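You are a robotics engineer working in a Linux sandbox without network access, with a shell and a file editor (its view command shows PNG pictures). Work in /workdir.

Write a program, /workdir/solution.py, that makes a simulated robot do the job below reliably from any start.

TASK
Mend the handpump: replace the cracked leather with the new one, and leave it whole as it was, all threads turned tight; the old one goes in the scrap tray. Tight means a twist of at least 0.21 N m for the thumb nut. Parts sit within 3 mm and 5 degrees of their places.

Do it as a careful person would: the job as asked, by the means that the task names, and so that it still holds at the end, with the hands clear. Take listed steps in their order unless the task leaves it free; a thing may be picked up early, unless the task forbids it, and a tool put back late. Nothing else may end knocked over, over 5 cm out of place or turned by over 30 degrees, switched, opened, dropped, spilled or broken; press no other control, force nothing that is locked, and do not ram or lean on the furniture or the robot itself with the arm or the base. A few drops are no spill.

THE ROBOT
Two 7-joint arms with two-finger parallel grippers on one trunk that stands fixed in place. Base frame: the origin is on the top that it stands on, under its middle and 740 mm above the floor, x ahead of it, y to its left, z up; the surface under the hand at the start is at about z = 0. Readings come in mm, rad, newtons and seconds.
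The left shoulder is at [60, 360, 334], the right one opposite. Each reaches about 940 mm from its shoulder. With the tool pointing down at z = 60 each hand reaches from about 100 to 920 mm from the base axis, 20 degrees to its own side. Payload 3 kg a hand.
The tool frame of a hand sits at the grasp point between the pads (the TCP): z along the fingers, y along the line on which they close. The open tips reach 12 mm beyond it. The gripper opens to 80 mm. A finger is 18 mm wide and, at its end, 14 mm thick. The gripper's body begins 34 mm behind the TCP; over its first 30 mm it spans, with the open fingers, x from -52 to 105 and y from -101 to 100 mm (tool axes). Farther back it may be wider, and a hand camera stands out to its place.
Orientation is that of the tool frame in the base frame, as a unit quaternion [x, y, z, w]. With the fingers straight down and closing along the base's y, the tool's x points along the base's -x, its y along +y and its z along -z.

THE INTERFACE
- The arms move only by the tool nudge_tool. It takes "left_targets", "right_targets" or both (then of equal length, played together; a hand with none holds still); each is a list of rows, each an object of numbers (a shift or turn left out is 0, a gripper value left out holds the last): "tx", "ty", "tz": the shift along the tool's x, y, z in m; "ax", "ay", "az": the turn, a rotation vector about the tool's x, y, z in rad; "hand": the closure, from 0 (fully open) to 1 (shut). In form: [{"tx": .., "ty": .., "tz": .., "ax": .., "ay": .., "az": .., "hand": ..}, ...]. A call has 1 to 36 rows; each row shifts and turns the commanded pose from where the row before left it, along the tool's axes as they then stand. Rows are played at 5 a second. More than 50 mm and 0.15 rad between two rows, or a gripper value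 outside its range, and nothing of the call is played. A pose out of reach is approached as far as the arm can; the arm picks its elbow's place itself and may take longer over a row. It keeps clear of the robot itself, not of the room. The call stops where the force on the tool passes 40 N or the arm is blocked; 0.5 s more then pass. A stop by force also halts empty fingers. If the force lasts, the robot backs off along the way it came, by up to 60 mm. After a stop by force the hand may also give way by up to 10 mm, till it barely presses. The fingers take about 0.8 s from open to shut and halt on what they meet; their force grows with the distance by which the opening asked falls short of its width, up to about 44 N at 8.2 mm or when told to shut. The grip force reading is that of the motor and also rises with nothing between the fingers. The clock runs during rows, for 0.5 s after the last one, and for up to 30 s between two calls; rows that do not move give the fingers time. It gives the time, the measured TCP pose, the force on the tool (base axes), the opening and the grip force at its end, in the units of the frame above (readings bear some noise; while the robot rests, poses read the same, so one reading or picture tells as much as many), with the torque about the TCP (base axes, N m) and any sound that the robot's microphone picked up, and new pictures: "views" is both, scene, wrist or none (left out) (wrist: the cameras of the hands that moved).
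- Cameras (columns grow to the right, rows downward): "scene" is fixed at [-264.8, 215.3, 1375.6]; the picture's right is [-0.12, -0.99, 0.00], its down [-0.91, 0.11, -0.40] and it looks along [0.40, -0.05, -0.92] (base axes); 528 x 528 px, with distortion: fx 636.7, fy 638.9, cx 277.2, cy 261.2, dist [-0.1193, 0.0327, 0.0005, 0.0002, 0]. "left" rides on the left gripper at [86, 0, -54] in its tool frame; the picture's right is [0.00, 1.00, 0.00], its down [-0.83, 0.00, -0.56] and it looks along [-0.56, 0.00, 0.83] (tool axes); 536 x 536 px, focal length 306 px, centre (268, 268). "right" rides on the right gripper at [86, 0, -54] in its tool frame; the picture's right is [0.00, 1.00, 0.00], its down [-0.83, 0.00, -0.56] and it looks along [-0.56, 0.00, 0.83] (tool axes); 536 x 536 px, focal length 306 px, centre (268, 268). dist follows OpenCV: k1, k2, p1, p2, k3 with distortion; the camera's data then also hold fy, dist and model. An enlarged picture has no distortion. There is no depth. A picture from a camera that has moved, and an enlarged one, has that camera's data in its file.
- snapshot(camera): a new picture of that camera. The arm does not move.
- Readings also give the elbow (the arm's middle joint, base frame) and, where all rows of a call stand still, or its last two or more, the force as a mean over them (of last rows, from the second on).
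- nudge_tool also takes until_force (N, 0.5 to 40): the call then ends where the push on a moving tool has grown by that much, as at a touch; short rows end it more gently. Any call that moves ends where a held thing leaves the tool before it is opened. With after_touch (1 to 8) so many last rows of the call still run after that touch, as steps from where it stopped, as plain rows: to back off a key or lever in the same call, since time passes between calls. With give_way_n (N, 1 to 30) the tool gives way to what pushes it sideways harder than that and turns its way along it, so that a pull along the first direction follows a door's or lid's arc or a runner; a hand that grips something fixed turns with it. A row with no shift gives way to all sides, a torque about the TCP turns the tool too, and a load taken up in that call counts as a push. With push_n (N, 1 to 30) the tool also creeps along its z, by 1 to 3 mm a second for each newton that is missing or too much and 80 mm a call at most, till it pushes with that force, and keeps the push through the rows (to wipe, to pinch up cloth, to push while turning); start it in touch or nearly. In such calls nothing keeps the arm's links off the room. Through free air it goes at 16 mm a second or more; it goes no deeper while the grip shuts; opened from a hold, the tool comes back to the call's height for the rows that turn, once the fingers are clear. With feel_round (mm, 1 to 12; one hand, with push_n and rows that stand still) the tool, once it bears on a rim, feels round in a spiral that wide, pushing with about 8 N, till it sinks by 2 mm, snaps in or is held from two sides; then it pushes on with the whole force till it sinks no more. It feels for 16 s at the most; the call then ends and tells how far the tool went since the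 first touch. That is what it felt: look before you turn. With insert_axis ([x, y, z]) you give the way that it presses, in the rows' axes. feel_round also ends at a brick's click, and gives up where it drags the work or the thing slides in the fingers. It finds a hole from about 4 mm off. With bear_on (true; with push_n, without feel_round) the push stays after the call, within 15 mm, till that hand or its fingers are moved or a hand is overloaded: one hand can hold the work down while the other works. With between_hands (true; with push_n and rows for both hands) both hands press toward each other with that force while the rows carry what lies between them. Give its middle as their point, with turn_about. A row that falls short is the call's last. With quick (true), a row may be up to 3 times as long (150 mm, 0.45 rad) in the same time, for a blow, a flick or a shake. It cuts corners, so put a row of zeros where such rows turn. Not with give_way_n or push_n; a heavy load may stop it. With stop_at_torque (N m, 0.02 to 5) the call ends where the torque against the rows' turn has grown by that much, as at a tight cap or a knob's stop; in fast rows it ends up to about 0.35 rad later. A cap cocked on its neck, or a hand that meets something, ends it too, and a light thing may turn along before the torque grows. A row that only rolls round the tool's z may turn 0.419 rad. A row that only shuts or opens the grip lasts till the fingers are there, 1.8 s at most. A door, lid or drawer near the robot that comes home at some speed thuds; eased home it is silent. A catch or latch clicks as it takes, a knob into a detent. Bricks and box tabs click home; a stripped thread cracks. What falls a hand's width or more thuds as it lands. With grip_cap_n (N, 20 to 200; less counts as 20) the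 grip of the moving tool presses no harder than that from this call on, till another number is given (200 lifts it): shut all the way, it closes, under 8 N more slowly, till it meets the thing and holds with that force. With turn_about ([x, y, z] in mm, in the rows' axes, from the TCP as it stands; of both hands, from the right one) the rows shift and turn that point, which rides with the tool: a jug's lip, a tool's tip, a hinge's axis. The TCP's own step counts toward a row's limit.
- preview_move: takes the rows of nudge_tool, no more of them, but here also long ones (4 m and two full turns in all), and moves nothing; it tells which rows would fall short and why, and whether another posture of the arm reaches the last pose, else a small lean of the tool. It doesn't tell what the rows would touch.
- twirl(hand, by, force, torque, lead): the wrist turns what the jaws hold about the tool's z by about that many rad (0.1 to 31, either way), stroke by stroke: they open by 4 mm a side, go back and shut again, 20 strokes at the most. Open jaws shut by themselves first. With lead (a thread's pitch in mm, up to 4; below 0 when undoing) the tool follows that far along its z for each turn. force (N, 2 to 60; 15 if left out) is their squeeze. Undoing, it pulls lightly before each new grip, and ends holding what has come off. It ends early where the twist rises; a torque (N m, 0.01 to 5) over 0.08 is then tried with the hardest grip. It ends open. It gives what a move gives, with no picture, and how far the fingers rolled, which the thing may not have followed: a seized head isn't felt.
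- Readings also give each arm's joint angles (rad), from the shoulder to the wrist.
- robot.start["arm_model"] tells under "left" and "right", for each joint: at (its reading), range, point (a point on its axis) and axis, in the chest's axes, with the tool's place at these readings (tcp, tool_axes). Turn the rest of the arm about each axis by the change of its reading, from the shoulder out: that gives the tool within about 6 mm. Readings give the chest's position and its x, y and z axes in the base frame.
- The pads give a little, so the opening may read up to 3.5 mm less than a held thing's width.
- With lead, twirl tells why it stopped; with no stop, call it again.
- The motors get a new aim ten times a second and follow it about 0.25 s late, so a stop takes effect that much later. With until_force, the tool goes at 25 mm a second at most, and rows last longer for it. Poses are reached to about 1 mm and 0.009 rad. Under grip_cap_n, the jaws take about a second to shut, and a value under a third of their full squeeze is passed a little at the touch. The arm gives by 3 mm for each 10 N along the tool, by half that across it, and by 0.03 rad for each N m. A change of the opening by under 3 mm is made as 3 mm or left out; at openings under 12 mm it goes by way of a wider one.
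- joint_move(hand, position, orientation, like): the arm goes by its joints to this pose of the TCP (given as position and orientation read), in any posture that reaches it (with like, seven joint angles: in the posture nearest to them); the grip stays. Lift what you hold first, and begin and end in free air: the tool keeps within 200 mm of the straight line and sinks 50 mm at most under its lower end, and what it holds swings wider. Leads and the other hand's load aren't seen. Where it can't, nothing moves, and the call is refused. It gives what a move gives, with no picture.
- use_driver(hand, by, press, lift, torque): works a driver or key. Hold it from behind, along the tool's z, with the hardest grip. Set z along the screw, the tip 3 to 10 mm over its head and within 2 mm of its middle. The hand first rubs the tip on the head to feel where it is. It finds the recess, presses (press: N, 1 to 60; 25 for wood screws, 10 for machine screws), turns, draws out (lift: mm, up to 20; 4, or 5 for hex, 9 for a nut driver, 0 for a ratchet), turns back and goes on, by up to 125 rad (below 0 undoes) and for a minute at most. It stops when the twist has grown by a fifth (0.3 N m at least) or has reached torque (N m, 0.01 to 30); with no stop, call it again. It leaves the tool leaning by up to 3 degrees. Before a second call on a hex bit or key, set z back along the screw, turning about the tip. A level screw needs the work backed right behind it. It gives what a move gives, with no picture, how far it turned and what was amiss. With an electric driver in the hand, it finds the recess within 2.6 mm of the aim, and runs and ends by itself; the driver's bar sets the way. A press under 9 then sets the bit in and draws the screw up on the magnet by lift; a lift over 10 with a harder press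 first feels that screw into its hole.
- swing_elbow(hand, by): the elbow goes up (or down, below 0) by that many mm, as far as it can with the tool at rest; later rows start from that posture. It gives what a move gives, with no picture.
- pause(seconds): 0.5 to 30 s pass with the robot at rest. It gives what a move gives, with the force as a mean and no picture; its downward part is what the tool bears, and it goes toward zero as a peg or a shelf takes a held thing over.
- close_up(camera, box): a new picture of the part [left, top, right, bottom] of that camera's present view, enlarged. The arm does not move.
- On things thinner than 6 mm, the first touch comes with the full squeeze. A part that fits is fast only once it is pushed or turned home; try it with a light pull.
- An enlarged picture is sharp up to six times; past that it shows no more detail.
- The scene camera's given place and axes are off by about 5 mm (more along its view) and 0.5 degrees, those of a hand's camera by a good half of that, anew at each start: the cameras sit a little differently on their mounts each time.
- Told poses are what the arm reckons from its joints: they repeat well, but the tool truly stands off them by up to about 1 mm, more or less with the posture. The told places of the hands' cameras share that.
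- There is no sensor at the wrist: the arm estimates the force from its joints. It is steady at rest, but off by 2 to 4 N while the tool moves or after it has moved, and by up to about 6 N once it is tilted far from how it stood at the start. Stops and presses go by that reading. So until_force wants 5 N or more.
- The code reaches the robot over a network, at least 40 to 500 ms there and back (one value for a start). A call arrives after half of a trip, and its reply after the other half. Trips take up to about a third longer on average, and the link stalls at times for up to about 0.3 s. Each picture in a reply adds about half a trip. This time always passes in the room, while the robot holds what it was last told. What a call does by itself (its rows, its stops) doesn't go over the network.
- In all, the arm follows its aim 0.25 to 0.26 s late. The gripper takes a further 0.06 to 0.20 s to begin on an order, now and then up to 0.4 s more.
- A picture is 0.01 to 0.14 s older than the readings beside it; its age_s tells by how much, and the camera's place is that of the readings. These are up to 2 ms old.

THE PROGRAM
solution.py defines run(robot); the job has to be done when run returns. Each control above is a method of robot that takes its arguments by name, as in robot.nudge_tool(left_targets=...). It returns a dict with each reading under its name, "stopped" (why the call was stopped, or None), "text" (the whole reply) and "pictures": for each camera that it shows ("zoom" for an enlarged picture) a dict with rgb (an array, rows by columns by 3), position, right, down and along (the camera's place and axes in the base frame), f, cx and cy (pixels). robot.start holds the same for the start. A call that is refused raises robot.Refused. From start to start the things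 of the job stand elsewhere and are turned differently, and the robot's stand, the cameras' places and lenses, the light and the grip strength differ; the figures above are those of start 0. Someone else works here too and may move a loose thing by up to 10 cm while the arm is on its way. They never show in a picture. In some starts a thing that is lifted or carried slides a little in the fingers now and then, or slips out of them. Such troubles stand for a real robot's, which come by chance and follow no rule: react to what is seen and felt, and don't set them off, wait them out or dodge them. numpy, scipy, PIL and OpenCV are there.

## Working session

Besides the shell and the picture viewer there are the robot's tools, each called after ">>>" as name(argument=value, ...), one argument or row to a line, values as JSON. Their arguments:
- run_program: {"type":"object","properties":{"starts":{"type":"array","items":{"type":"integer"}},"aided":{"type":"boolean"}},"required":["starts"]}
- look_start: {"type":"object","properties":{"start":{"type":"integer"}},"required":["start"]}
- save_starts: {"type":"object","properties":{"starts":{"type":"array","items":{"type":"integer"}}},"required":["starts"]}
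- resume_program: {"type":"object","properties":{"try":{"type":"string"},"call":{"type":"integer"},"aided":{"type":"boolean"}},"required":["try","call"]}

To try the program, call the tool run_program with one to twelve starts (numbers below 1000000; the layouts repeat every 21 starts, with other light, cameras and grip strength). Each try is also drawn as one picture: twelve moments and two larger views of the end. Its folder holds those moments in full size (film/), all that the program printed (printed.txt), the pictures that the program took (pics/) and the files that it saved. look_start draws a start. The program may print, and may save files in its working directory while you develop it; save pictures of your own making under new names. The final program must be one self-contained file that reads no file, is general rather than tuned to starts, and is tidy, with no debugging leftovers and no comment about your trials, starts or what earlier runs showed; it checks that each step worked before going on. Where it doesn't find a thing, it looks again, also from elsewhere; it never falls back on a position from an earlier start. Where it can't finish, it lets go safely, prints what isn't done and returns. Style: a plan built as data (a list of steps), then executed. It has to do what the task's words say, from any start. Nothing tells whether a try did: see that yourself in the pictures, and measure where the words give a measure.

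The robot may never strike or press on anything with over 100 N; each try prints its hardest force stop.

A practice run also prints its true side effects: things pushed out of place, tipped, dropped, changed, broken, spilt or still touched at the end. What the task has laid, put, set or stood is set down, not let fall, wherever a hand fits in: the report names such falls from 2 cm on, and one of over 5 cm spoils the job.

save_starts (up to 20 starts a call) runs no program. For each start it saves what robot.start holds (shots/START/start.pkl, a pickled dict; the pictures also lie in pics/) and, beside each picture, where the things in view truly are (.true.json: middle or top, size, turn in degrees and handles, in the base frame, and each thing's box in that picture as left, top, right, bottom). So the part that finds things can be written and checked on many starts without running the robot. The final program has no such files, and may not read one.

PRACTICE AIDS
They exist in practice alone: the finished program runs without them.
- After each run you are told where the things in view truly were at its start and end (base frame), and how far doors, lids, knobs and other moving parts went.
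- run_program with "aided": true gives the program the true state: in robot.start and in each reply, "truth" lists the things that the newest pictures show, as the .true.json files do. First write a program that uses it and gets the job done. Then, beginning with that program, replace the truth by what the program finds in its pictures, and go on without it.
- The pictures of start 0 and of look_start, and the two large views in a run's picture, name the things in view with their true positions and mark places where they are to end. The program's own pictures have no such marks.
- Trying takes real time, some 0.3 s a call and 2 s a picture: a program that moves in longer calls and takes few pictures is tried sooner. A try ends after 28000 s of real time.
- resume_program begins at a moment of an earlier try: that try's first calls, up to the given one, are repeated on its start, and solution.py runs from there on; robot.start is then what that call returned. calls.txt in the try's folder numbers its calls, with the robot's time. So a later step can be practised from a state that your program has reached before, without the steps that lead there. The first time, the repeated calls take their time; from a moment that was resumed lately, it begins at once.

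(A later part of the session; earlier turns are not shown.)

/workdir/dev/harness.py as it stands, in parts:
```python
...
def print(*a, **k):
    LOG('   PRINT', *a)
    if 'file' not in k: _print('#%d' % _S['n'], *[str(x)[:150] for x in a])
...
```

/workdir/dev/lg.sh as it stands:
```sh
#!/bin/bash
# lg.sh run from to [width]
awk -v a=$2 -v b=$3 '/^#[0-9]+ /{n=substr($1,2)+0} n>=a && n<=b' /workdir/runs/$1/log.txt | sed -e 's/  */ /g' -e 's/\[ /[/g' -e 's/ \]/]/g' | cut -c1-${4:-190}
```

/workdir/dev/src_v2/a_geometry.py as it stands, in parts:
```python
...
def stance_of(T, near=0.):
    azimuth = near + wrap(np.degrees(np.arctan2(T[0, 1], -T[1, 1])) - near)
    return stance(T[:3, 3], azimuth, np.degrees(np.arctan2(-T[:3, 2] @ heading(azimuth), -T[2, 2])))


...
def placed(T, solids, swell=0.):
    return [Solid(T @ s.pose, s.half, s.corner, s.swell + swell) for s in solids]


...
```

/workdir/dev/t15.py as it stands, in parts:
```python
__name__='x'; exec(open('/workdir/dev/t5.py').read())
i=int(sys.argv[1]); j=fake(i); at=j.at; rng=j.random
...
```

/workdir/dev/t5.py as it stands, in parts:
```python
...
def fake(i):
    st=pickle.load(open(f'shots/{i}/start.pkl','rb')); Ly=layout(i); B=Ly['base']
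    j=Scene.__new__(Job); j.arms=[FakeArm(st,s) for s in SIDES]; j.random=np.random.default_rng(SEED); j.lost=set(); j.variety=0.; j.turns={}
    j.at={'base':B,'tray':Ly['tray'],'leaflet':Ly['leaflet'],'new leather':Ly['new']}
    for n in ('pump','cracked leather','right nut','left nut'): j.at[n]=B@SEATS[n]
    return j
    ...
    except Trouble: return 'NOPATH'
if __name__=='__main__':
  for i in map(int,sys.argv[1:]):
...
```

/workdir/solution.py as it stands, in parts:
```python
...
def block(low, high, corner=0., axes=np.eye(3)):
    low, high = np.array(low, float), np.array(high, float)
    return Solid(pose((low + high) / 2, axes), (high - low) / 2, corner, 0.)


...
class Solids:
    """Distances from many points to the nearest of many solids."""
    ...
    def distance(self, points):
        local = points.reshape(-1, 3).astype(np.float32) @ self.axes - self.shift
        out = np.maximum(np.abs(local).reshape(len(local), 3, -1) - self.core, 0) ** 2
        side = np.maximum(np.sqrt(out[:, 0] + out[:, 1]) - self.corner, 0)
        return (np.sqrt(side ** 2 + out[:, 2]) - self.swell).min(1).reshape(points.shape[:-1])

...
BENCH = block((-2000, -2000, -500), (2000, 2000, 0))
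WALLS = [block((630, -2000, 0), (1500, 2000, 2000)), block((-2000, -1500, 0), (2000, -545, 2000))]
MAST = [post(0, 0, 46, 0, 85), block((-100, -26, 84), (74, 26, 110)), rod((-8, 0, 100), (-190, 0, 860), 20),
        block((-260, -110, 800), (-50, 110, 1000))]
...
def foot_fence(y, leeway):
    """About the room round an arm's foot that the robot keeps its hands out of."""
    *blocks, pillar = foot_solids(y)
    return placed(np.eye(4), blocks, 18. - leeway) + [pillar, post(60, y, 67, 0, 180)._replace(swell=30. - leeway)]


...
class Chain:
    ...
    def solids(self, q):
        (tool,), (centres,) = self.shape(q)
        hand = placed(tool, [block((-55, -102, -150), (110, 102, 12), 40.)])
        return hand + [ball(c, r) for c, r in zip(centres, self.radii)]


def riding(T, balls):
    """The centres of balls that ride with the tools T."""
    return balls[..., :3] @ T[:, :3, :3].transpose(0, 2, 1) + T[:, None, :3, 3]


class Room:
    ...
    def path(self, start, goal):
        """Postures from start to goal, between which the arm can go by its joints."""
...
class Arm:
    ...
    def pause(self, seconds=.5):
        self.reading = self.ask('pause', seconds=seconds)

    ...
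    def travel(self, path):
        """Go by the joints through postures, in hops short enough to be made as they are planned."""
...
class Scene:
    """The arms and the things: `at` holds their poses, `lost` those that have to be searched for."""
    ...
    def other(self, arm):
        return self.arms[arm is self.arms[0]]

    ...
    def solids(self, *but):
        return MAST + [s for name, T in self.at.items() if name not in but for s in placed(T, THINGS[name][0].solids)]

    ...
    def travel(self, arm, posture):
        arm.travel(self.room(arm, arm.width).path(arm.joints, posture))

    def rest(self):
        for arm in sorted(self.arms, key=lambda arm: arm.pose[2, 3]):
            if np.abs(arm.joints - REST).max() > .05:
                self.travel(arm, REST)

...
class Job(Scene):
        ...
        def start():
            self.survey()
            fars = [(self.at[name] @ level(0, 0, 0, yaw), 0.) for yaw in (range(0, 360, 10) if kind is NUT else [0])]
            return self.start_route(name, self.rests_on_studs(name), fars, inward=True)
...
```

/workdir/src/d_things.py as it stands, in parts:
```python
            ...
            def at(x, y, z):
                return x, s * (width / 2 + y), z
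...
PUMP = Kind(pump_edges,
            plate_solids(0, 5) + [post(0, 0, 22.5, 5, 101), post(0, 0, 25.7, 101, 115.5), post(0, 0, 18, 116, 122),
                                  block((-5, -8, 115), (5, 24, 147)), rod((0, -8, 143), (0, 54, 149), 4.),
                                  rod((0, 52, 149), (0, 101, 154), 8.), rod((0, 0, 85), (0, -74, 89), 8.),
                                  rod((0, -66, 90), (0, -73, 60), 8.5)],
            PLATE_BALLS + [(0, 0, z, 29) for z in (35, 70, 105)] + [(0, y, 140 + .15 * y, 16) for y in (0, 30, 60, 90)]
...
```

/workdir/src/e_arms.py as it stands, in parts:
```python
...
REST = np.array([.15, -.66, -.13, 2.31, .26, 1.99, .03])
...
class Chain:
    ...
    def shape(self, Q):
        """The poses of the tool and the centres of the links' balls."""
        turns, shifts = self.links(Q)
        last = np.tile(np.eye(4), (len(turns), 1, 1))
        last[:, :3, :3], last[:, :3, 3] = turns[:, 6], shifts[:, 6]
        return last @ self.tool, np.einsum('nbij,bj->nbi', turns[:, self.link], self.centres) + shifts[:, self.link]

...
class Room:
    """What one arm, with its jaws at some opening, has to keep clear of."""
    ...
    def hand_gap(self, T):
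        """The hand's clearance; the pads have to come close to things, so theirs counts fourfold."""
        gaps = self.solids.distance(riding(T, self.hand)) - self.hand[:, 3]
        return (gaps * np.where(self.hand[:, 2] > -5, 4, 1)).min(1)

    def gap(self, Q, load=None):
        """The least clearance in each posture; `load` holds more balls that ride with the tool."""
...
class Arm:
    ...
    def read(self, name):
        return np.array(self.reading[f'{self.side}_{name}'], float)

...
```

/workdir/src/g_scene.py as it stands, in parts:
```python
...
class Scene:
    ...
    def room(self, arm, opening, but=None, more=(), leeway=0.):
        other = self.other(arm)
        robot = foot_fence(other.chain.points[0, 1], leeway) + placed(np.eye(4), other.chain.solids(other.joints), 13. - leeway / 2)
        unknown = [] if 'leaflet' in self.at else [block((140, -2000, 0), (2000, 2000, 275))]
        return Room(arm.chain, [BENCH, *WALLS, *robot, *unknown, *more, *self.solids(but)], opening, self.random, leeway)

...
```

```bash
cd /workdir; dev/lg.sh 023_start5 244 312 150 | grep -v -E 'fit_level|snaps|close'| sed -e 's/ F\[.*//' ; ls runs/023_start5/film | head -20 | tr '\n' ' '
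```

```text
=== step 5 ('pump',) after call 244
#247 nudge l t698.4 r1 [298.2 301.8 473. -179.62 -30.88] e[0.43 -0.07 0.03] lag0.21
#248 joint l t702.6 r0 [302.8 195.7 391.8 126.65 -73.33]
#249 joint l t704.9 r0 [251.2 15.2 377.3 65.93 -84.06]
#250 joint l t706.6 r0 [230.8 -62.3 369.9 64.57 -57.74]
#251 joint l t708.8 r0 [92.5 -55.3 292.9 61.42 -44.97]
#252 REFUSED joint_move it found no way there; nothing moved
 PRINT joint_move was refused: it found no way there; nothing moved
#253 joint l t711.7 r0 [196.3 68.3 314.5 69.09 -74.73]
#254 joint l t713.8 r0 [226.4 205.3 357.2 102.32 -86.01]
#255 joint l t716.0 r0 [260.2 246.1 392. 148.89 -54.7]
#256 joint l t718.2 r0 [298.1 301.9 472.8 -179.77 -30.81]
 > arrive left 76.0 [0.55 1.53 1.71 1.95 -1.22 2.63 0.31] [-2.43 1.42 1.3 2.8 -0.81 0.92 1.75] . -> False [2.0s]
#257 nudge r t719.7 r1 [297.5 -301.5 473. 179.79 -30.69] e[-0.26 0.28 0.12] lag-0.09
#258 joint r t722.8 r0 [315.9 -209.7 369.7 -130.21 -69.76]
#259 joint r t725.0 r0 [280.1 -36. 314.9 -71.29 -80.87]
#260 joint r t726.8 r0 [146. -109.8 303.3 -65.07 -78.4]
#261 REFUSED joint_move it found no way there; nothing moved
 PRINT joint_move was refused: it found no way there; nothing moved
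#262 joint r t729.9 r0 [256.1 -212.2 380. -95.02 -97.19]
#263 joint r t732.6 r0 [297.6 -302.1 472.5 179.68 -31.]
 > arrive right 76.0 [0.3 1.02 1.57 2.11 -0.88 2.11 0.28] [0.05 1.15 1.34 1.83 -1.03 2.08 0.22] . -> False [0.9s]
#264 nudge l t735.5 r1 [298.3 301.5 472.9 -179.78 -30.94] e[0.53 -0.37 -0.07] lag0.02
#265 joint l t742.6 r0 [244.7 173.6 357.4 126.2 -74.54]
#266 joint l t744.9 r0 [119.6 63.4 312.5 60.57 -91.11]
#267 joint l t746.6 r0 [131.2 -24.3 292.6 48.6 -74.14]
#268 REFUSED joint_move it found no way there; nothing moved
 PRINT joint_move was refused: it found no way there; nothing moved
#269 joint l t751.7 r0 [105.4 16. 402.5 55.91 -47.91]
#270 joint l t754.5 r0 [190.1 161.9 580.7 36.87 -1.49]
 !! arrive left 76.0 [0.52 1.17 1.54 1.99 -1.08 2.34 0.16] [-1.22 1.44 1.58 2.69 -1.31 2.4 0.24] . -> the left arm did not arrive: None
 !! start_route pump (135.9 -20.0 74.0 y-90.1 t0.0) . -> the left arm did not arrive: None
 PRINT lift off the pump: the left arm did not arrive: None
 > make_safe -> None [0.0s]
#271 joint l t757.8 r0 [266.3 134.9 352.1 129.84 -67.62]
#272 joint l t761.0 r0 [297.1 302.1 473.2 -179.99 -30.81]
 > examine . tray (322.1 153.7 -0.0 y66.2 t0.0) -> (322.7 157.7 -0.0 y66.2 t0.0) share 0.77 n 48 [0.1s]
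=== step 5 ('pump',) after call 276
#279 nudge l t770.5 r1 [297.5 302.1 473. 179.99 -30.91] e[-0.27 0.23 0.03] lag-0.20
#280 joint l t773.1 r0 [327. 230.7 548.8 129.01 -70.86]
#281 joint l t775.5 r0 [243.7 37.8 690.9 -68.65 97.78]
#282 joint l t777.4 r0 [251.4 -65. 502.9 44.31 -84.99]
#283 joint l t779.4 r0 [161.1 -90.7 394.9 35.96 -51.38]
#284 joint l t781.2 r0 [98.9 -56.1 229.8 44.78 -48.22]
#285 previ l tNone ["left hand would fall short: row 6, 7, 8 (row 6: the arm would meet the robot's body; short by 179.0 mm and 0.1"]
#286 joint l t783.8 r0 [177.4 26.5 340.9 49.2 -60.71]
#287 joint l t786.5 r0 [80.1 104.7 354.7 120.84 -107.14]
#288 joint l t789.2 r0 [177.9 69.2 624.4 -144.92 -101.16]
#289 joint l t791.2 r0 [235.4 146. 526. -165.93 -65.87]
#290 joint l t793.4 r0 [297.6 302.5 473. -179.84 -31.06]
 > arrive left 76.0 [0.42 1.22 1.63 2.06 -1.11 2.29 0.16] [-1.36 1.65 1.62 2.82 -1.98 2.41 -0.59] . -> False [0.7s]
#291 nudge r t794.6 r1 [297.8 -301.7 472.4 179.84 -31.06] e[0.04 0.08 -0.48] lag0.08
#292 joint r t796.3 r0 [271.9 -150.4 372.8 -154.1 -42.55]
#293 joint r t798.1 r0 [133.6 -53.3 272.7 -122.9 -55.26]
#294 joint r t799.8 r0 [141.6 -3.2 248.2 -101.24 -51.22]
 PRINT the right arm did not arrive: stopped (right hand): the force on the tool passed its limit at 40 N (the readings are from after the stop); the 
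#295 joint r t801.7 r0 [293.3 -137.8 365.8 -144.7 -41.15]
#296 joint r t803.5 r0 [297.2 -302.1 472.6 179.8 -30.99]
 > arrive right 76.0 [0.85 0.26 0.61 2.07 -0.19 1.7 0.] [0.74 0.6 0.41 1.78 -0.87 1.5 -0.56] . -> False [0.1s]
#297 nudge l t807.9 r1 [297.8 301.8 473.3 -179.86 -30.95] e[0.03 -0.07 0.33] lag-0.06
#298 joint l t811.4 r0 [296.9 155.7 341.8 133.02 -55.26]
#299 joint l t813.8 r0 [165.7 7.2 286.6 78.19 -54.8]
#300 joint l t816.1 r0 [44.9 -70.5 447.6 33.06 -9.43]
#301 joint l t818.5 r0 [95.7 -60. 223. 44.92 -55.]
#302 previ l tNone ['every row is in reach']
 > arrive left 76.0 [0.56 0.84 1.38 2.03 -0.94 2.09 0.01] [-1.1 1.03 1.49 2.48 -1.29 2.06 -0.02] . -> True [1.2s]
 > start_route pump (135.9 -20.0 74.0 y-90.1 t0.0) . -> left End[135.92 -20. 183. 44.9 -55.] End[390. 420. 109. 105. -55.] [7.9s]
 > examine . pump (135.9 -20.0 74.0 y-90.1 t0.0) -> (137.0 -18.9 74.0 y-89.7 t0.0) share 0.73 n 84 [0.1s]
#304 nudge l t820.9 r1 [103. -51.6 215. 44.9 -54.86] e[-0.31 0.2 0.47] lag-0.00
#305 nudge l t824.1 r11 [135. -19.9 183. 44.9 -54.86] e[-0.22 0.1 0.02] lag-0.00
 > reach_for left pump (135.9 -20.0 74.0 y-90.1 t0.0) [135.92 -20. 183. 44.9 -55.] -> (-89.1 0.8 62.8 y119.8 t125.1) [0.1s]
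#306 nudge l t826.4 r2 [135. -20.1 183. 44.9 -54.76] e[-0.22 -0.1 0.02] lag-0.00
#307 nudge l t829.1 r9 [135.2 -19.2 210.2 44.9 -54.99] e[-0. 0.81 0.22] lag-0.01
#308 nudge l t830.5 r2 [136.1 -19.2 224.9 44.98 -55.08] e[0.18 0.81 -0.1] lag0.08
#309 nudge l t837.8 r32 [389.4 420.6 142.4 104.86 -55.12] e[-0.59 0.57 0.43] lag-0.14
 fit see_held 1 (389.4 420.3 146.4 y104.7 t0.8) share 0.85 n 71 moved [-0.32 0.28 3.97] err [0.08 0.08 0.22 0.08 0.09 0.09]
 > see_held left pump (-89.1 0.8 62.8 y119.8 t125.1) . -> (-86.8 1.0 59.2 y119.4 t124.4) abs (390.9 419.9 37.4 y-30.4 t0.8) [0.1s]
#311 nudge l t839.8 r1 [388.6 420.7 138.7 105.31 -55.56] e[-0.36 0.67 0.71] lag0.02
#312 nudge l t844.4 r21 [388.7 420.9 108.8 105.34 -55.08] e[-0.27 0.92 11.75] lag0.05
00_0s.png 01_36s.png 02_74s.png 03_134s.png 04_218s.png 05_309s.png 06_430s.png 07_603s.png 08_787s.png 09_974s.png 10_1138s.png 11_1325s.png 
```

```bash
cd /workdir; cat > dev/t18.py <<'E'
exec(open('/workdir/dev/t5.py').read().replace("__name__=='__main__'","0"))
j=fake(5); arm=j.arms[1]
for n in ('right nut','left nut'): del j.at[n]
g=np.array([0.85,0.26,0.61,2.07,-0.19,1.7,0.]); room=j.room(arm,76.); r2=Room(arm.chain,placed(j.at['pump'],PUMP.solids),76,j.random,0)
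for k in np.linspace(0,1,19)[6:]:
    q=REST+k*(g-REST); T=arm.chain.shape(q)[0]; print('%.2f'%k,stance_of(T[0]),room.gap(q[None]),r2.hand_gap(T))
E
OMP_NUM_THREADS=1 python3 dev/t18.py; dev/lg.sh 023_start5 292 296 400 | grep -v -E 'fit_level|snaps|close' | head -4;  dev/lg.sh 023_start5 527 563 150 | grep -v -E 'fit_level|snaps|close'| sed -e 's/ F\[.*//'
```

```text
0.33 [ 319.36 -189.57  402.41 -154.6   -36.25] [68.31] [214.72]
0.39 [ 316.55 -168.72  389.14 -149.67  -37.47] [76.02] [190.26]
0.44 [ 311.63 -147.63  375.5  -144.58  -38.73] [77.35] [166.15]
0.50 [ 304.5  -126.47  361.51 -139.35  -40.02] [78.69] [141.87]
0.56 [ 295.09 -105.43  347.23 -134.02  -41.29] [80.02] [118.25]
0.61 [ 283.36  -84.72  332.7  -128.6   -42.53] [81.35] [96.33]
0.67 [ 269.26  -64.56  318.   -123.12  -43.69] [55.4] [78.04]
0.72 [ 252.77  -45.17  303.19 -117.6   -44.76] [20.62] [64.86]
0.78 [ 233.93  -26.78  288.35 -112.06  -45.69] [1.99] [55.15]
0.83 [ 212.75   -9.62  273.57 -106.53  -46.48] [9.24] [45.42]
0.89 [ 189.33    6.08  258.97 -101.03  -47.1 ] [30.14] [30.14]
0.94 [163.74  20.1  244.63 -95.57 -47.53] [33.93] [33.93]
1.00 [136.13  32.22 230.67 -90.16 -47.77] [5.35] [44.8]
#292 joint r t796.3 r0 [271.9 -150.4 372.8 -154.1 -42.55] F[0.9 -2. 0.9] Tz-0.04 w76.2 g0 
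#293 joint r t798.1 r0 [133.6 -53.3 272.7 -122.9 -55.26] F[1. -0.8 0.] Tz0.04 w76.2 g0 
#294 joint r t799.8 r0 [141.6 -3.2 248.2 -101.24 -51.22] F[1. 0. 0.] Tz0.09 w76.2 g0 ['stops so far: 1, the hardest at 40 N', 'stopped (right hand): the force on the tool passed its limit at 40 N (the readings are from after the stop); t']
 PRINT the right arm did not arrive: stopped (right hand): the force on the tool passed its limit at 40 N (the readings are from after the stop); the commanded pose is now the measured one
#527 joint r t1208.2 r0 [411.3 -34.8 271.4 -156.82 -31.17]
#528 joint r t1210.1 r0 [273.9 -88.2 492.4 -177.8 -55.47]
#529 joint r t1212.1 r0 [297.5 -301.9 473. 179.88 -31.]
 > seek new leather . . -> False [1.2s]
#532 joint l t1217.7 r0 [289.6 100.1 400.5 -179.95 -25.07]
 > examine . new leather (533.6 14.0 0.0 y63.2 t0.0) -> (534.5 14.6 0.0 y-120.8 t0.0) share 0.29 n 19 [0.1s]
 > seek new leather . . -> False [0.8s]
#535 joint l t1221.5 r0 [199.2 20.4 400. 179.89 -24.96]
 > examine . new leather (540.2 26.1 -0.0 y54.4 t0.0) -> (539.2 25.5 -0.0 y-125.8 t0.0) share 0.87 n 89 [0.1s]
 > seek new leather . . -> True [0.8s]
#538 joint l t1225.7 r0 [279.3 151.5 451.3 179.55 -26.98]
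#539 joint l t1228.2 r0 [297.5 301.3 472.8 -179.93 -30.87]
 > look_around new leather -> True [1.7s]
=== step 7 ('new leather',) after call 539
 > examine . new leather (539.2 25.5 -0.0 y-125.8 t0.0) -> (536.7 25.3 -0.0 y-125.6 t0.0) share 0.51 n 45 [0.1s]
 > examine . new leather (531.9 28.2 -0.0 y-132.0 t0.0) -> (536.6 25.2 -0.0 y-125.6 t0.0) share 0.49 n 44 [0.1s]
 > examine . new leather (413.1 559.4 -0.0 y60.9 t0.0) -> (417.8 558.1 -0.0 y-115.6 t0.0) share 0.15 n 5 [0.2s]
 > seek new leather . . -> False [1.8s]
#548 nudge l t1242.2 r1 [297.5 301.3 472.9 -179.95 -30.75] e[-0.27 -0.57 -0.07] lag-0.10
#549 joint l t1244.5 r0 [427.9 172.4 365.8 123.33 -13.14]
#550 joint l t1247.3 r0 [438.3 -36.1 242.4 58.11 2.6]
#551 joint l t1249.1 r0 [528.7 15.7 114.3 46.66 0.28]
 PRINT the left arm did not arrive: stopped (left hand): the force on the tool passed its limit at 40 N (the readings are from after the stop); the co
#552 joint l t1251.2 r0 [422.9 108.1 183.3 94.46 -5.9]
#553 joint l t1253.2 r0 [287. 142.3 248.7 144.4 -27.74]
#554 joint l t1254.7 r0 [319.3 208.8 363.8 161.59 -29.39]
#555 joint l t1256.3 r0 [297.9 302.7 473.1 -179.76 -30.71]
 > arrive left 44.0 [0.19 0.53 0.41 2.08 -0.36 0.6 -1.52] [0.78 -0.17 0.63 2.76 0.2 0.53 -0.51] . -> False [0.2s]
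#556 nudge l t1261.4 r1 [298. 302.5 473. -179.82 -30.67] e[0.23 0.63 0.03] lag0.06
#557 joint l t1263.5 r0 [398.8 236.2 282.6 123.09 -28.75]
#558 joint l t1265.5 r0 [351.3 103.2 79.8 44.92 -20.95]
#559 joint l t1267.3 r0 [530.4 13.5 87.4 54.06 -11.86]
#560 previ l tNone ['every row is in reach']
 > arrive left 44.0 [0.39 0.52 0.28 2.05 -0.57 0.67 -1.09] [0.8 -0.02 0.59 2.57 -0.03 0.8 -0.15] . -> True [0.1s]
 > start_route new leather (135.9 -20.0 70.0 y-90.1 t0.0) . -> left End[539.16 25.49 19.2 54.25 -12.] End[135.92 -20. 89.2 89.9 -12.] [9.0s]
 > examine . new leather (539.2 25.5 -0.0 y-125.8 t0.0) -> (538.9 22.5 0.0 y-125.4 t0.0) share 0.92 n 95 [0.1s]
#562 nudge l t1270.0 r1 [531. 13. 74.4 54. -12.47] e[-1.29 -0.21 1.43] lag-0.58
 !! reach_for left new leather (539.2 25.5 -0.0 y-125.8 t0.0) [539.16 25.49 19.2 54.25 -12.] -> the left arm stopped: stopped in row 1 (left hand): th
 PRINT lay the new leather on the base: the left arm stopped: stopped in row 1 (left hand): the force on the tool passed its limit at 40 N (the readin
#563 nudge l t1271.6 r2 [530.8 12.8 74.5 54.01 -12.42] e[-0.2 -0.2 0.1] lag0.02
```

```bash
cd /workdir; for s in 16 18; do grep -o -E '^#[0-9]+ .*pump le\[[^]]*\] y[-0-9]*' runs/023_start$s/log.txt | sed -E 's/ .*pump le/ /'; done; for s in 0 1 2 5 6 9 15 16 18 19; do awk '/^#[0-9]+ /{ if (match($4,/^t[0-9.]+$/)) {t=substr($4,2); if ($2=="joint") d=d" "sprintf("%.1f",t-p); p=t} } END{print d}' runs/023_start$s/log.txt | tr ' ' '\n' | awk '$1>0{h[int($1)]++}END{for(k=1;k<9;k++)printf "%d ",h[k]; print ""}'; done
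```

```text
#5 [414 -194 133] y-107
#231 [412 -211 133] y-108
#5 [477 -202 133] y-75
#227 [475 -206 133] y-74
30 51 6 0 0 0 0 0 
70 94 4 1 0 0 0 0 
35 56 2 1 0 0 0 0 
41 83 19 5 5 0 1 0 
44 41 4 0 1 0 0 0 
31 44 5 0 0 0 0 0 
56 51 2 1 1 2 0 0 
69 49 5 1 1 0 0 0 
53 35 4 1 0 0 0 0 
32 87 11 2 0 1 0 0 
```

```bash
cd /workdir; f(){ dev/lg.sh $1 $2 $3 175 | grep -v -E 'fit_level|snaps|close|examine|fit see'| sed -e 's/ e\[.*F\[/ F[/' -e 's/ Tz.*//'; }; f 023_start16 203 231; echo; f 023_start18 199 227
```

```text
#203 nudge r t631.4 r5 [292.5 168.6 81.2 40.21 24.47] F[-0.3 0.9 -3.2]
 > make_safe -> None [0.0s]
#204 joint r t632.9 r0 [366.6 92.5 149. 9.32 21.57] F[0.1 1.6 -1.6]
#205 joint r t634.6 r0 [414.8 46.9 373.1 -41.8 5.46] F[-1.1 2.3 -2.8]
#206 joint r t636.5 r0 [402.3 -164.9 441.2 -113.89 -11.2] F[1.1 2.1 -2.5]
#207 joint r t638.4 r0 [297.5 -301.7 473.1 179.75 -30.96] F[0.2 0.7 -1.2]
=== step 5 ('pump',) after call 209
#212 nudge l t643.4 r1 [297.5 302.3 472.5 -179.8 -30.99] F[0.3 1.8 0.8]
#213 joint l t645.0 r0 [282.6 147.8 344.8 132.83 -44.6] F[-0.6 0.5 1.]
#214 joint l t646.7 r0 [120.5 24.3 223.2 74.48 -55.16] F[1. -1.6 -0.8]
#215 previ l tNone ['every row is in reach']
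 > arrive left 76.0 [0.77 0.19 0.79 2.25 -0.32 1.72 -0.1] [0.43 0.36 0.44 2.22 -0.88 1.44 -0.41] . -> True [0.0s]
 > start_route pump (135.9 79.7 74.0 y-90.4 t0.0) . -> left End[135.94 79.74 183. 74.55 -55.] End[450. 180. 109. 75. -55.] [1.9s]
#217 nudge l t648.0 r1 [122.6 36.1 214.4 74.59 -55.05] F[-0.8 -0.9 0.6]
#218 nudge l t650.8 r11 [135.6 79.5 182.8 74.59 -55.05] F[0.8 -1.4 0.]
 > reach_for left pump (135.9 79.7 74.0 y-90.4 t0.0) [135.94 79.74 183. 74.55 -55.] -> (-89.1 -0.1 62.4 y155.0 t125.0) [0.1s]
#219 nudge l t652.8 r2 [135.5 79.5 182.8 74.59 -55.05] F[0.9 -1.2 0.1]
#220 nudge l t655.3 r9 [134.9 80.3 210.1 74.55 -54.99] F[-1.1 -1.2 -7.5]
#221 nudge l t656.4 r2 [135.7 80.1 225. 74.62 -54.97] F[-1. -1.6 -5.4]
#222 nudge l t661.6 r23 [450.4 180.3 141.4 75.17 -55.04] F[0.1 -2.3 -5.3]
 > see_held left pump (-89.1 -0.1 62.4 y155.0 t125.0) . -> (-87.5 -0.2 58.3 y155.3 t123.9) abs (449.2 178.1 36.3 y-90.4 t1.1) [0.1s]
#224 nudge l t662.8 r1 [450.2 180.4 138. 75.65 -55.99] F[-0.4 -1.3 -6.1]
#225 nudge l t667.0 r21 [450.5 180.8 108.8 75.68 -55.91] F[-1.5 -0.7 -2.6]
#226 nudge l t668.3 r6 [450.3 180.6 108.9 75.65 -55.99] F[-1.4 -2. -2.8]
 > set_down left pump End[450. 180. 109. 75. -55.] -> None [0.0s]
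#227 nudge l t670.0 r2 [450.3 180.5 108.8 75.65 -55.99] F[-0.9 -1.8 1.4]
#228 nudge l t671.6 r5 [435.9 124. 147.7 75.72 -55.82] F[-0.9 -0.6 0.2]
 > make_safe -> None [0.0s]
#229 joint l t673.3 r0 [402.8 270.3 324.5 136.78 -43.33] F[0.1 0.2 -0.5]
#230 joint l t675.0 r0 [297.3 302.1 472.8 179.92 -30.82] F[0.8 1.9 0.1]

#199 nudge l t594.3 r6 [269.7 421.3 109.1 150.93 -65.55] F[0.4 -1.3 -5.6]
 > set_down left pump End[270. 420. 109. 150. -65.] -> None [0.0s]
#200 nudge l t596.0 r2 [269.6 421.4 109.1 150.93 -65.55] F[0.5 -1.2 -0.1]
#201 nudge l t597.6 r5 [325. 389.4 138.3 150.81 -65.59] F[0.2 -1.4 -0.1]
 > make_safe -> None [0.0s]
#202 joint l t599.2 r0 [350.1 349.7 302. 172.18 -46.78] F[-1.3 -1.8 -1.]
#203 joint l t600.8 r0 [297.2 301.5 473.2 -179.7 -30.68] F[-1.8 0.3 -1.]
=== step 6 ('cracked leather',) after call 205
#208 nudge r t609.7 r1 [297.8 -302.2 472.3 179.82 -30.67] F[0.5 0.7 -0.6]
#209 joint r t611.7 r0 [338.6 -119. 300.5 -139.1 -13.51] F[2.6 0.2 1.2]
#210 joint r t613.5 r0 [186.1 29.8 159.1 -89.84 -0.] F[0.5 -0.4 1.7]
#211 previ r tNone ['every row is in reach']
 > arrive right 44.0 [0.52 -0.11 0.77 2.69 0.15 0.54 -0.42] [0.56 0.71 0.56 1.82 -0.52 0.76 -0.13] . -> True [0.3s]
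 > start_route cracked leather (185.7 30.2 70.0 y-89.7 t0.0) . -> right End[185.73 30.18 89.2 -89.7 -0.] End[364.61 206.6 23.2 -92.57 0.] [5.8s]
#213 nudge r t614.9 r1 [185.6 30.6 144. -89.84 0.] F[0.3 0.1 2.]
#214 nudge r t617.7 r11 [185.6 30.1 89.2 -89.84 0.] F[0.7 0.5 1.5]
 > reach_for right cracked leather (185.7 30.2 70.0 y-89.7 t0.0) [185.73 30.18 89.2 -89.7 -0.] -> (-0.1 -0.1 19.2 y-0.1 t180.0) [0.1s]
#215 nudge r t619.1 r2 [185.8 30. 89.2 -89.35 0.] F[0.5 0.7 1.9]
#216 nudge r t621.6 r9 [185.8 30.1 115.8 -89.51 0.08] F[0.9 -0.1 0.3]
#217 nudge r t622.7 r2 [185.6 29.8 130.9 -89.35 0.] F[0.3 -1.2 -0.7]
#218 nudge r t626.9 r18 [364.4 206.4 55.7 -92.43 -0.16] F[1.8 1.2 -0.1]
 > see_held right cracked leather (-0.1 -0.1 19.2 y-0.1 t180.0) . -> (-4.1 -0.8 24.9 y1.3 t174.9) abs (365.4 210.4 30.8 y-93.7 t5.0) [0.1s]
#220 nudge r t628.0 r1 [363.5 204.5 62.6 -91.53 -5.1] F[1.7 0.5 -1.]
#221 nudge r t633.4 r21 [363.9 205.1 23.3 -91.38 -4.94] F[1.1 -0.3 1.2]
 > set_down right cracked leather End[364.61 206.6 23.2 -92.57 0.] -> None [0.0s]
#222 nudge r t634.6 r2 [363.9 205. 23.2 -91.38 -4.94] F[1.3 -0.3 0.]
#223 nudge r t636.2 r5 [363.5 211.1 93.1 -91.38 -4.94] F[0.6 0.1 0.9]
 > make_safe -> None [0.0s]
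#224 joint r t638.1 r0 [466.4 13.6 279.6 -135.7 -11.95] F[1.1 0.3 0.6]
#225 joint r t639.8 r0 [408.7 -161.5 431.4 -177.97 -16.08] F[0.7 0.2 0.8]
#226 joint r t641.2 r0 [297.9 -301.7 473.2 179.88 -30.79] F[1.3 0.1 1.3]
```

```bash
cd /workdir; cat > dev/x6.py <<'E'

import pickle
def run(robot):
    sc=Scene(robot); sc.rest(); rng=np.random.default_rng(int(robot.start['left_position'][0]*10)); out=[]
    things=Solids([BENCH,block((600,-2000,0),(1500,2000,2000)),WALLS[1],block((60,-200,0),(320,200,240)),block((-40,-400,0),(600,500,100)),block((270,-2000,0),(2000,120,270))])
    for arm in sc.arms:
        c=arm.chain; o=sc.other(arm)
        room=Room(c,MAST+foot_fence(o.chain.points[0,1],0)+placed(np.eye(4),o.chain.solids(o.joints),13.),80.,rng,0.)
        def tg(Q):
            T,C=c.shape(Q); return np.minimum((things.distance(riding(T,room.hand))-room.hand[:,3]).min(1),(things.distance(C[:,3:])-c.radii[3:]).min(1))
        for it in range(70):
            q=arm.joints; Q=np.clip(q+rng.normal(0,.4,(1500,7))+.15*(REST-q),c.low+.07,c.high-.07)
            g=room.gap(Q); ok=np.flatnonzero((g>2)&(tg(Q)>25))
            lim=np.minimum(Q-c.low,c.high-Q).min(1)
            want=ok[(g[ok]<45)&(lim[ok]>.55)] if it%3 else ok[lim[ok]<.35]
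            for i in list(want)+list(ok):
                L=np.linspace(q,Q[i],30)
                if room.gap(L)[3:].min()>1 and tg(L)[3:].min()>20: break
            else: continue
            T=c.shape(Q[i])[0][0]; t0=robot.pause(seconds=.5)['time']
            try:
                r=robot.joint_move(hand=arm.side,position=T[:3,3].tolist(),like=Q[i].tolist(),orientation=Rotation.from_matrix(T[:3,:3]).as_quat().tolist()); arm.reading=r
                out.append(dict(side=arm.side,a=q,b=Q[i],got=arm.joints,dt=r['time']-t0,why=r['stopped'],qo=o.joints))
            except robot.Refused as e: out.append(dict(side=arm.side,a=q,b=Q[i],got=None,dt=0,why=str(e),qo=o.joints))
            pickle.dump((out,{k:robot.start[k] for k in ('arm_model','chest position')}),open('jm.pkl','wb'))
        try: arm.travel(Room(c,[BENCH,*WALLS,*MAST,block((60,-200,0),(320,200,240)),block((270,-2000,0),(2000,120,270))]+o.chain.solids(o.joints),80.,rng,0.).path(arm.joints,REST))
        except Trouble: break
E
cat src/[a-g]_*.py dev/x6.py > solution.py
```

```text
(no output)
```

>>> run_program(
  starts=[0,2,4,9],
  aided=true,
)

```text
start 0: the program ran to its end; ended at 521 s after 287 calls; force stops 0; side effects: none; picture: runs/024_start0/film.png
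truly, at the start (base frame, mm): new leather middle [138.0, -95.0, 11.0], turned 149.0 degrees; brass pump middle [197.0, 80.0, 156.0], turned -90.0 degrees; thumb nut middle [186.0, 142.0, 89.0], turned -90.0 degrees; thumb nut middle [186.0, 18.0, 89.0], turned -90.0 degrees; cracked leather middle [186.0, 80.0, 81.0], turned -90.0 degrees; scrap top [272.0, 355.0, 4.0], turned -116.0 degrees; pump leaflet middle [488.0, -112.0, 133.0], turned -85.0 degrees; scrap tray middle [272.0, 355.0, 16.0], turned -116.0 degrees
truly, at the end (base frame, mm): new leather middle [138.0, -95.0, 11.0], turned 149.0 degrees; brass pump middle [197.0, 80.0, 156.0], turned -90.0 degrees; thumb nut middle [186.0, 142.0, 89.0], turned -90.0 degrees; thumb nut middle [186.0, 18.0, 89.0], turned -90.0 degrees; cracked leather middle [186.0, 80.0, 81.0], turned -90.0 degrees; scrap top [272.0, 355.0, 4.0], turned -116.0 degrees

start 2: the program ran to its end; ended at 331 s after 195 calls; force stops 0; side effects: none; picture: runs/024_start2/film.png
truly, at the start (base frame, mm): new leather middle [111.0, -181.0, 11.0], turned -140.0 degrees; brass pump middle [197.0, -20.0, 156.0], turned -90.0 degrees; thumb nut middle [186.0, 42.0, 89.0], turned -90.0 degrees; thumb nut middle [186.0, -82.0, 89.0], turned -90.0 degrees; cracked leather middle [186.0, -20.0, 81.0], turned -90.0 degrees; scrap top [221.0, 189.0, 4.0], turned -78.0 degrees; pump leaflet middle [496.0, -164.0, 133.0], turned -99.0 degrees; scrap tray middle [221.0, 189.0, 16.0], turned -78.0 degrees
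truly, at the end (base frame, mm): new leather middle [111.0, -181.0, 11.0], turned -140.0 degrees; brass pump middle [197.0, -20.0, 156.0], turned -90.0 degrees; thumb nut middle [186.0, 42.0, 89.0], turned -90.0 degrees; thumb nut middle [186.0, -82.0, 89.0], turned -90.0 degrees; cracked leather middle [186.0, -20.0, 81.0], turned -90.0 degrees; scrap top [221.0, 189.0, 4.0], turned -78.0 degrees

start 4: the program ran to its end; ended at 477 s after 291 calls; force stops 0; side effects: none; picture: runs/024_start4/film.png
truly, at the start (base frame, mm): new leather middle [255.0, -247.0, 11.0], turned -87.0 degrees; brass pump middle [197.0, 30.0, 156.0], turned -90.0 degrees; thumb nut middle [186.0, 92.0, 89.0], turned -90.0 degrees; thumb nut middle [186.0, -32.0, 89.0], turned -90.0 degrees; scrap top [360.0, 238.0, 4.0], turned -86.0 degrees; pump leaflet middle [475.0, -181.0, 133.0], turned -88.0 degrees; scrap tray middle [360.0, 238.0, 16.0], turned -86.0 degrees
truly, at the end (base frame, mm): new leather middle [255.0, -247.0, 11.0], turned -87.0 degrees; brass pump middle [197.0, 30.0, 156.0], turned -90.0 degrees; thumb nut middle [186.0, 92.0, 89.0], turned -90.0 degrees; thumb nut middle [186.0, -32.0, 89.0], turned -90.0 degrees; cracked leather middle [186.0, 30.0, 81.0], turned -90.0 degrees; scrap top [360.0, 238.0, 4.0], turned -86.0 degrees; pump leaflet middle [475.0, -181.0, 133.0], turned -88.0 degrees

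start 9: the program ran to its end; ended at 526 s after 289 calls; force stops 0; side effects: none; picture: runs/024_start9/film.png
truly, at the start (base frame, mm): new leather middle [111.0, -164.0, 11.0], turned 61.0 degrees; brass pump middle [197.0, 30.0, 156.0], turned -90.0 degrees; thumb nut middle [186.0, 92.0, 89.0], turned -90.0 degrees; thumb nut middle [186.0, -32.0, 89.0], turned -90.0 degrees; scrap top [289.0, 223.0, 4.0], turned -69.0 degrees; pump leaflet middle [369.0, -321.0, 133.0], turned -102.0 degrees
truly, at the end (base frame, mm): new leather middle [111.0, -164.0, 11.0], turned 61.0 degrees; brass pump middle [197.0, 30.0, 156.0], turned -90.0 degrees; thumb nut middle [186.0, 92.0, 89.0], turned -90.0 degrees; thumb nut middle [186.0, -32.0, 89.0], turned -90.0 degrees; cracked leather middle [186.0, 30.0, 81.0], turned -90.0 degrees; scrap top [289.0, 223.0, 4.0], turned -69.0 degrees; pump leaflet middle [369.0, -321.0, 133.0], turned -102.0 degrees
```

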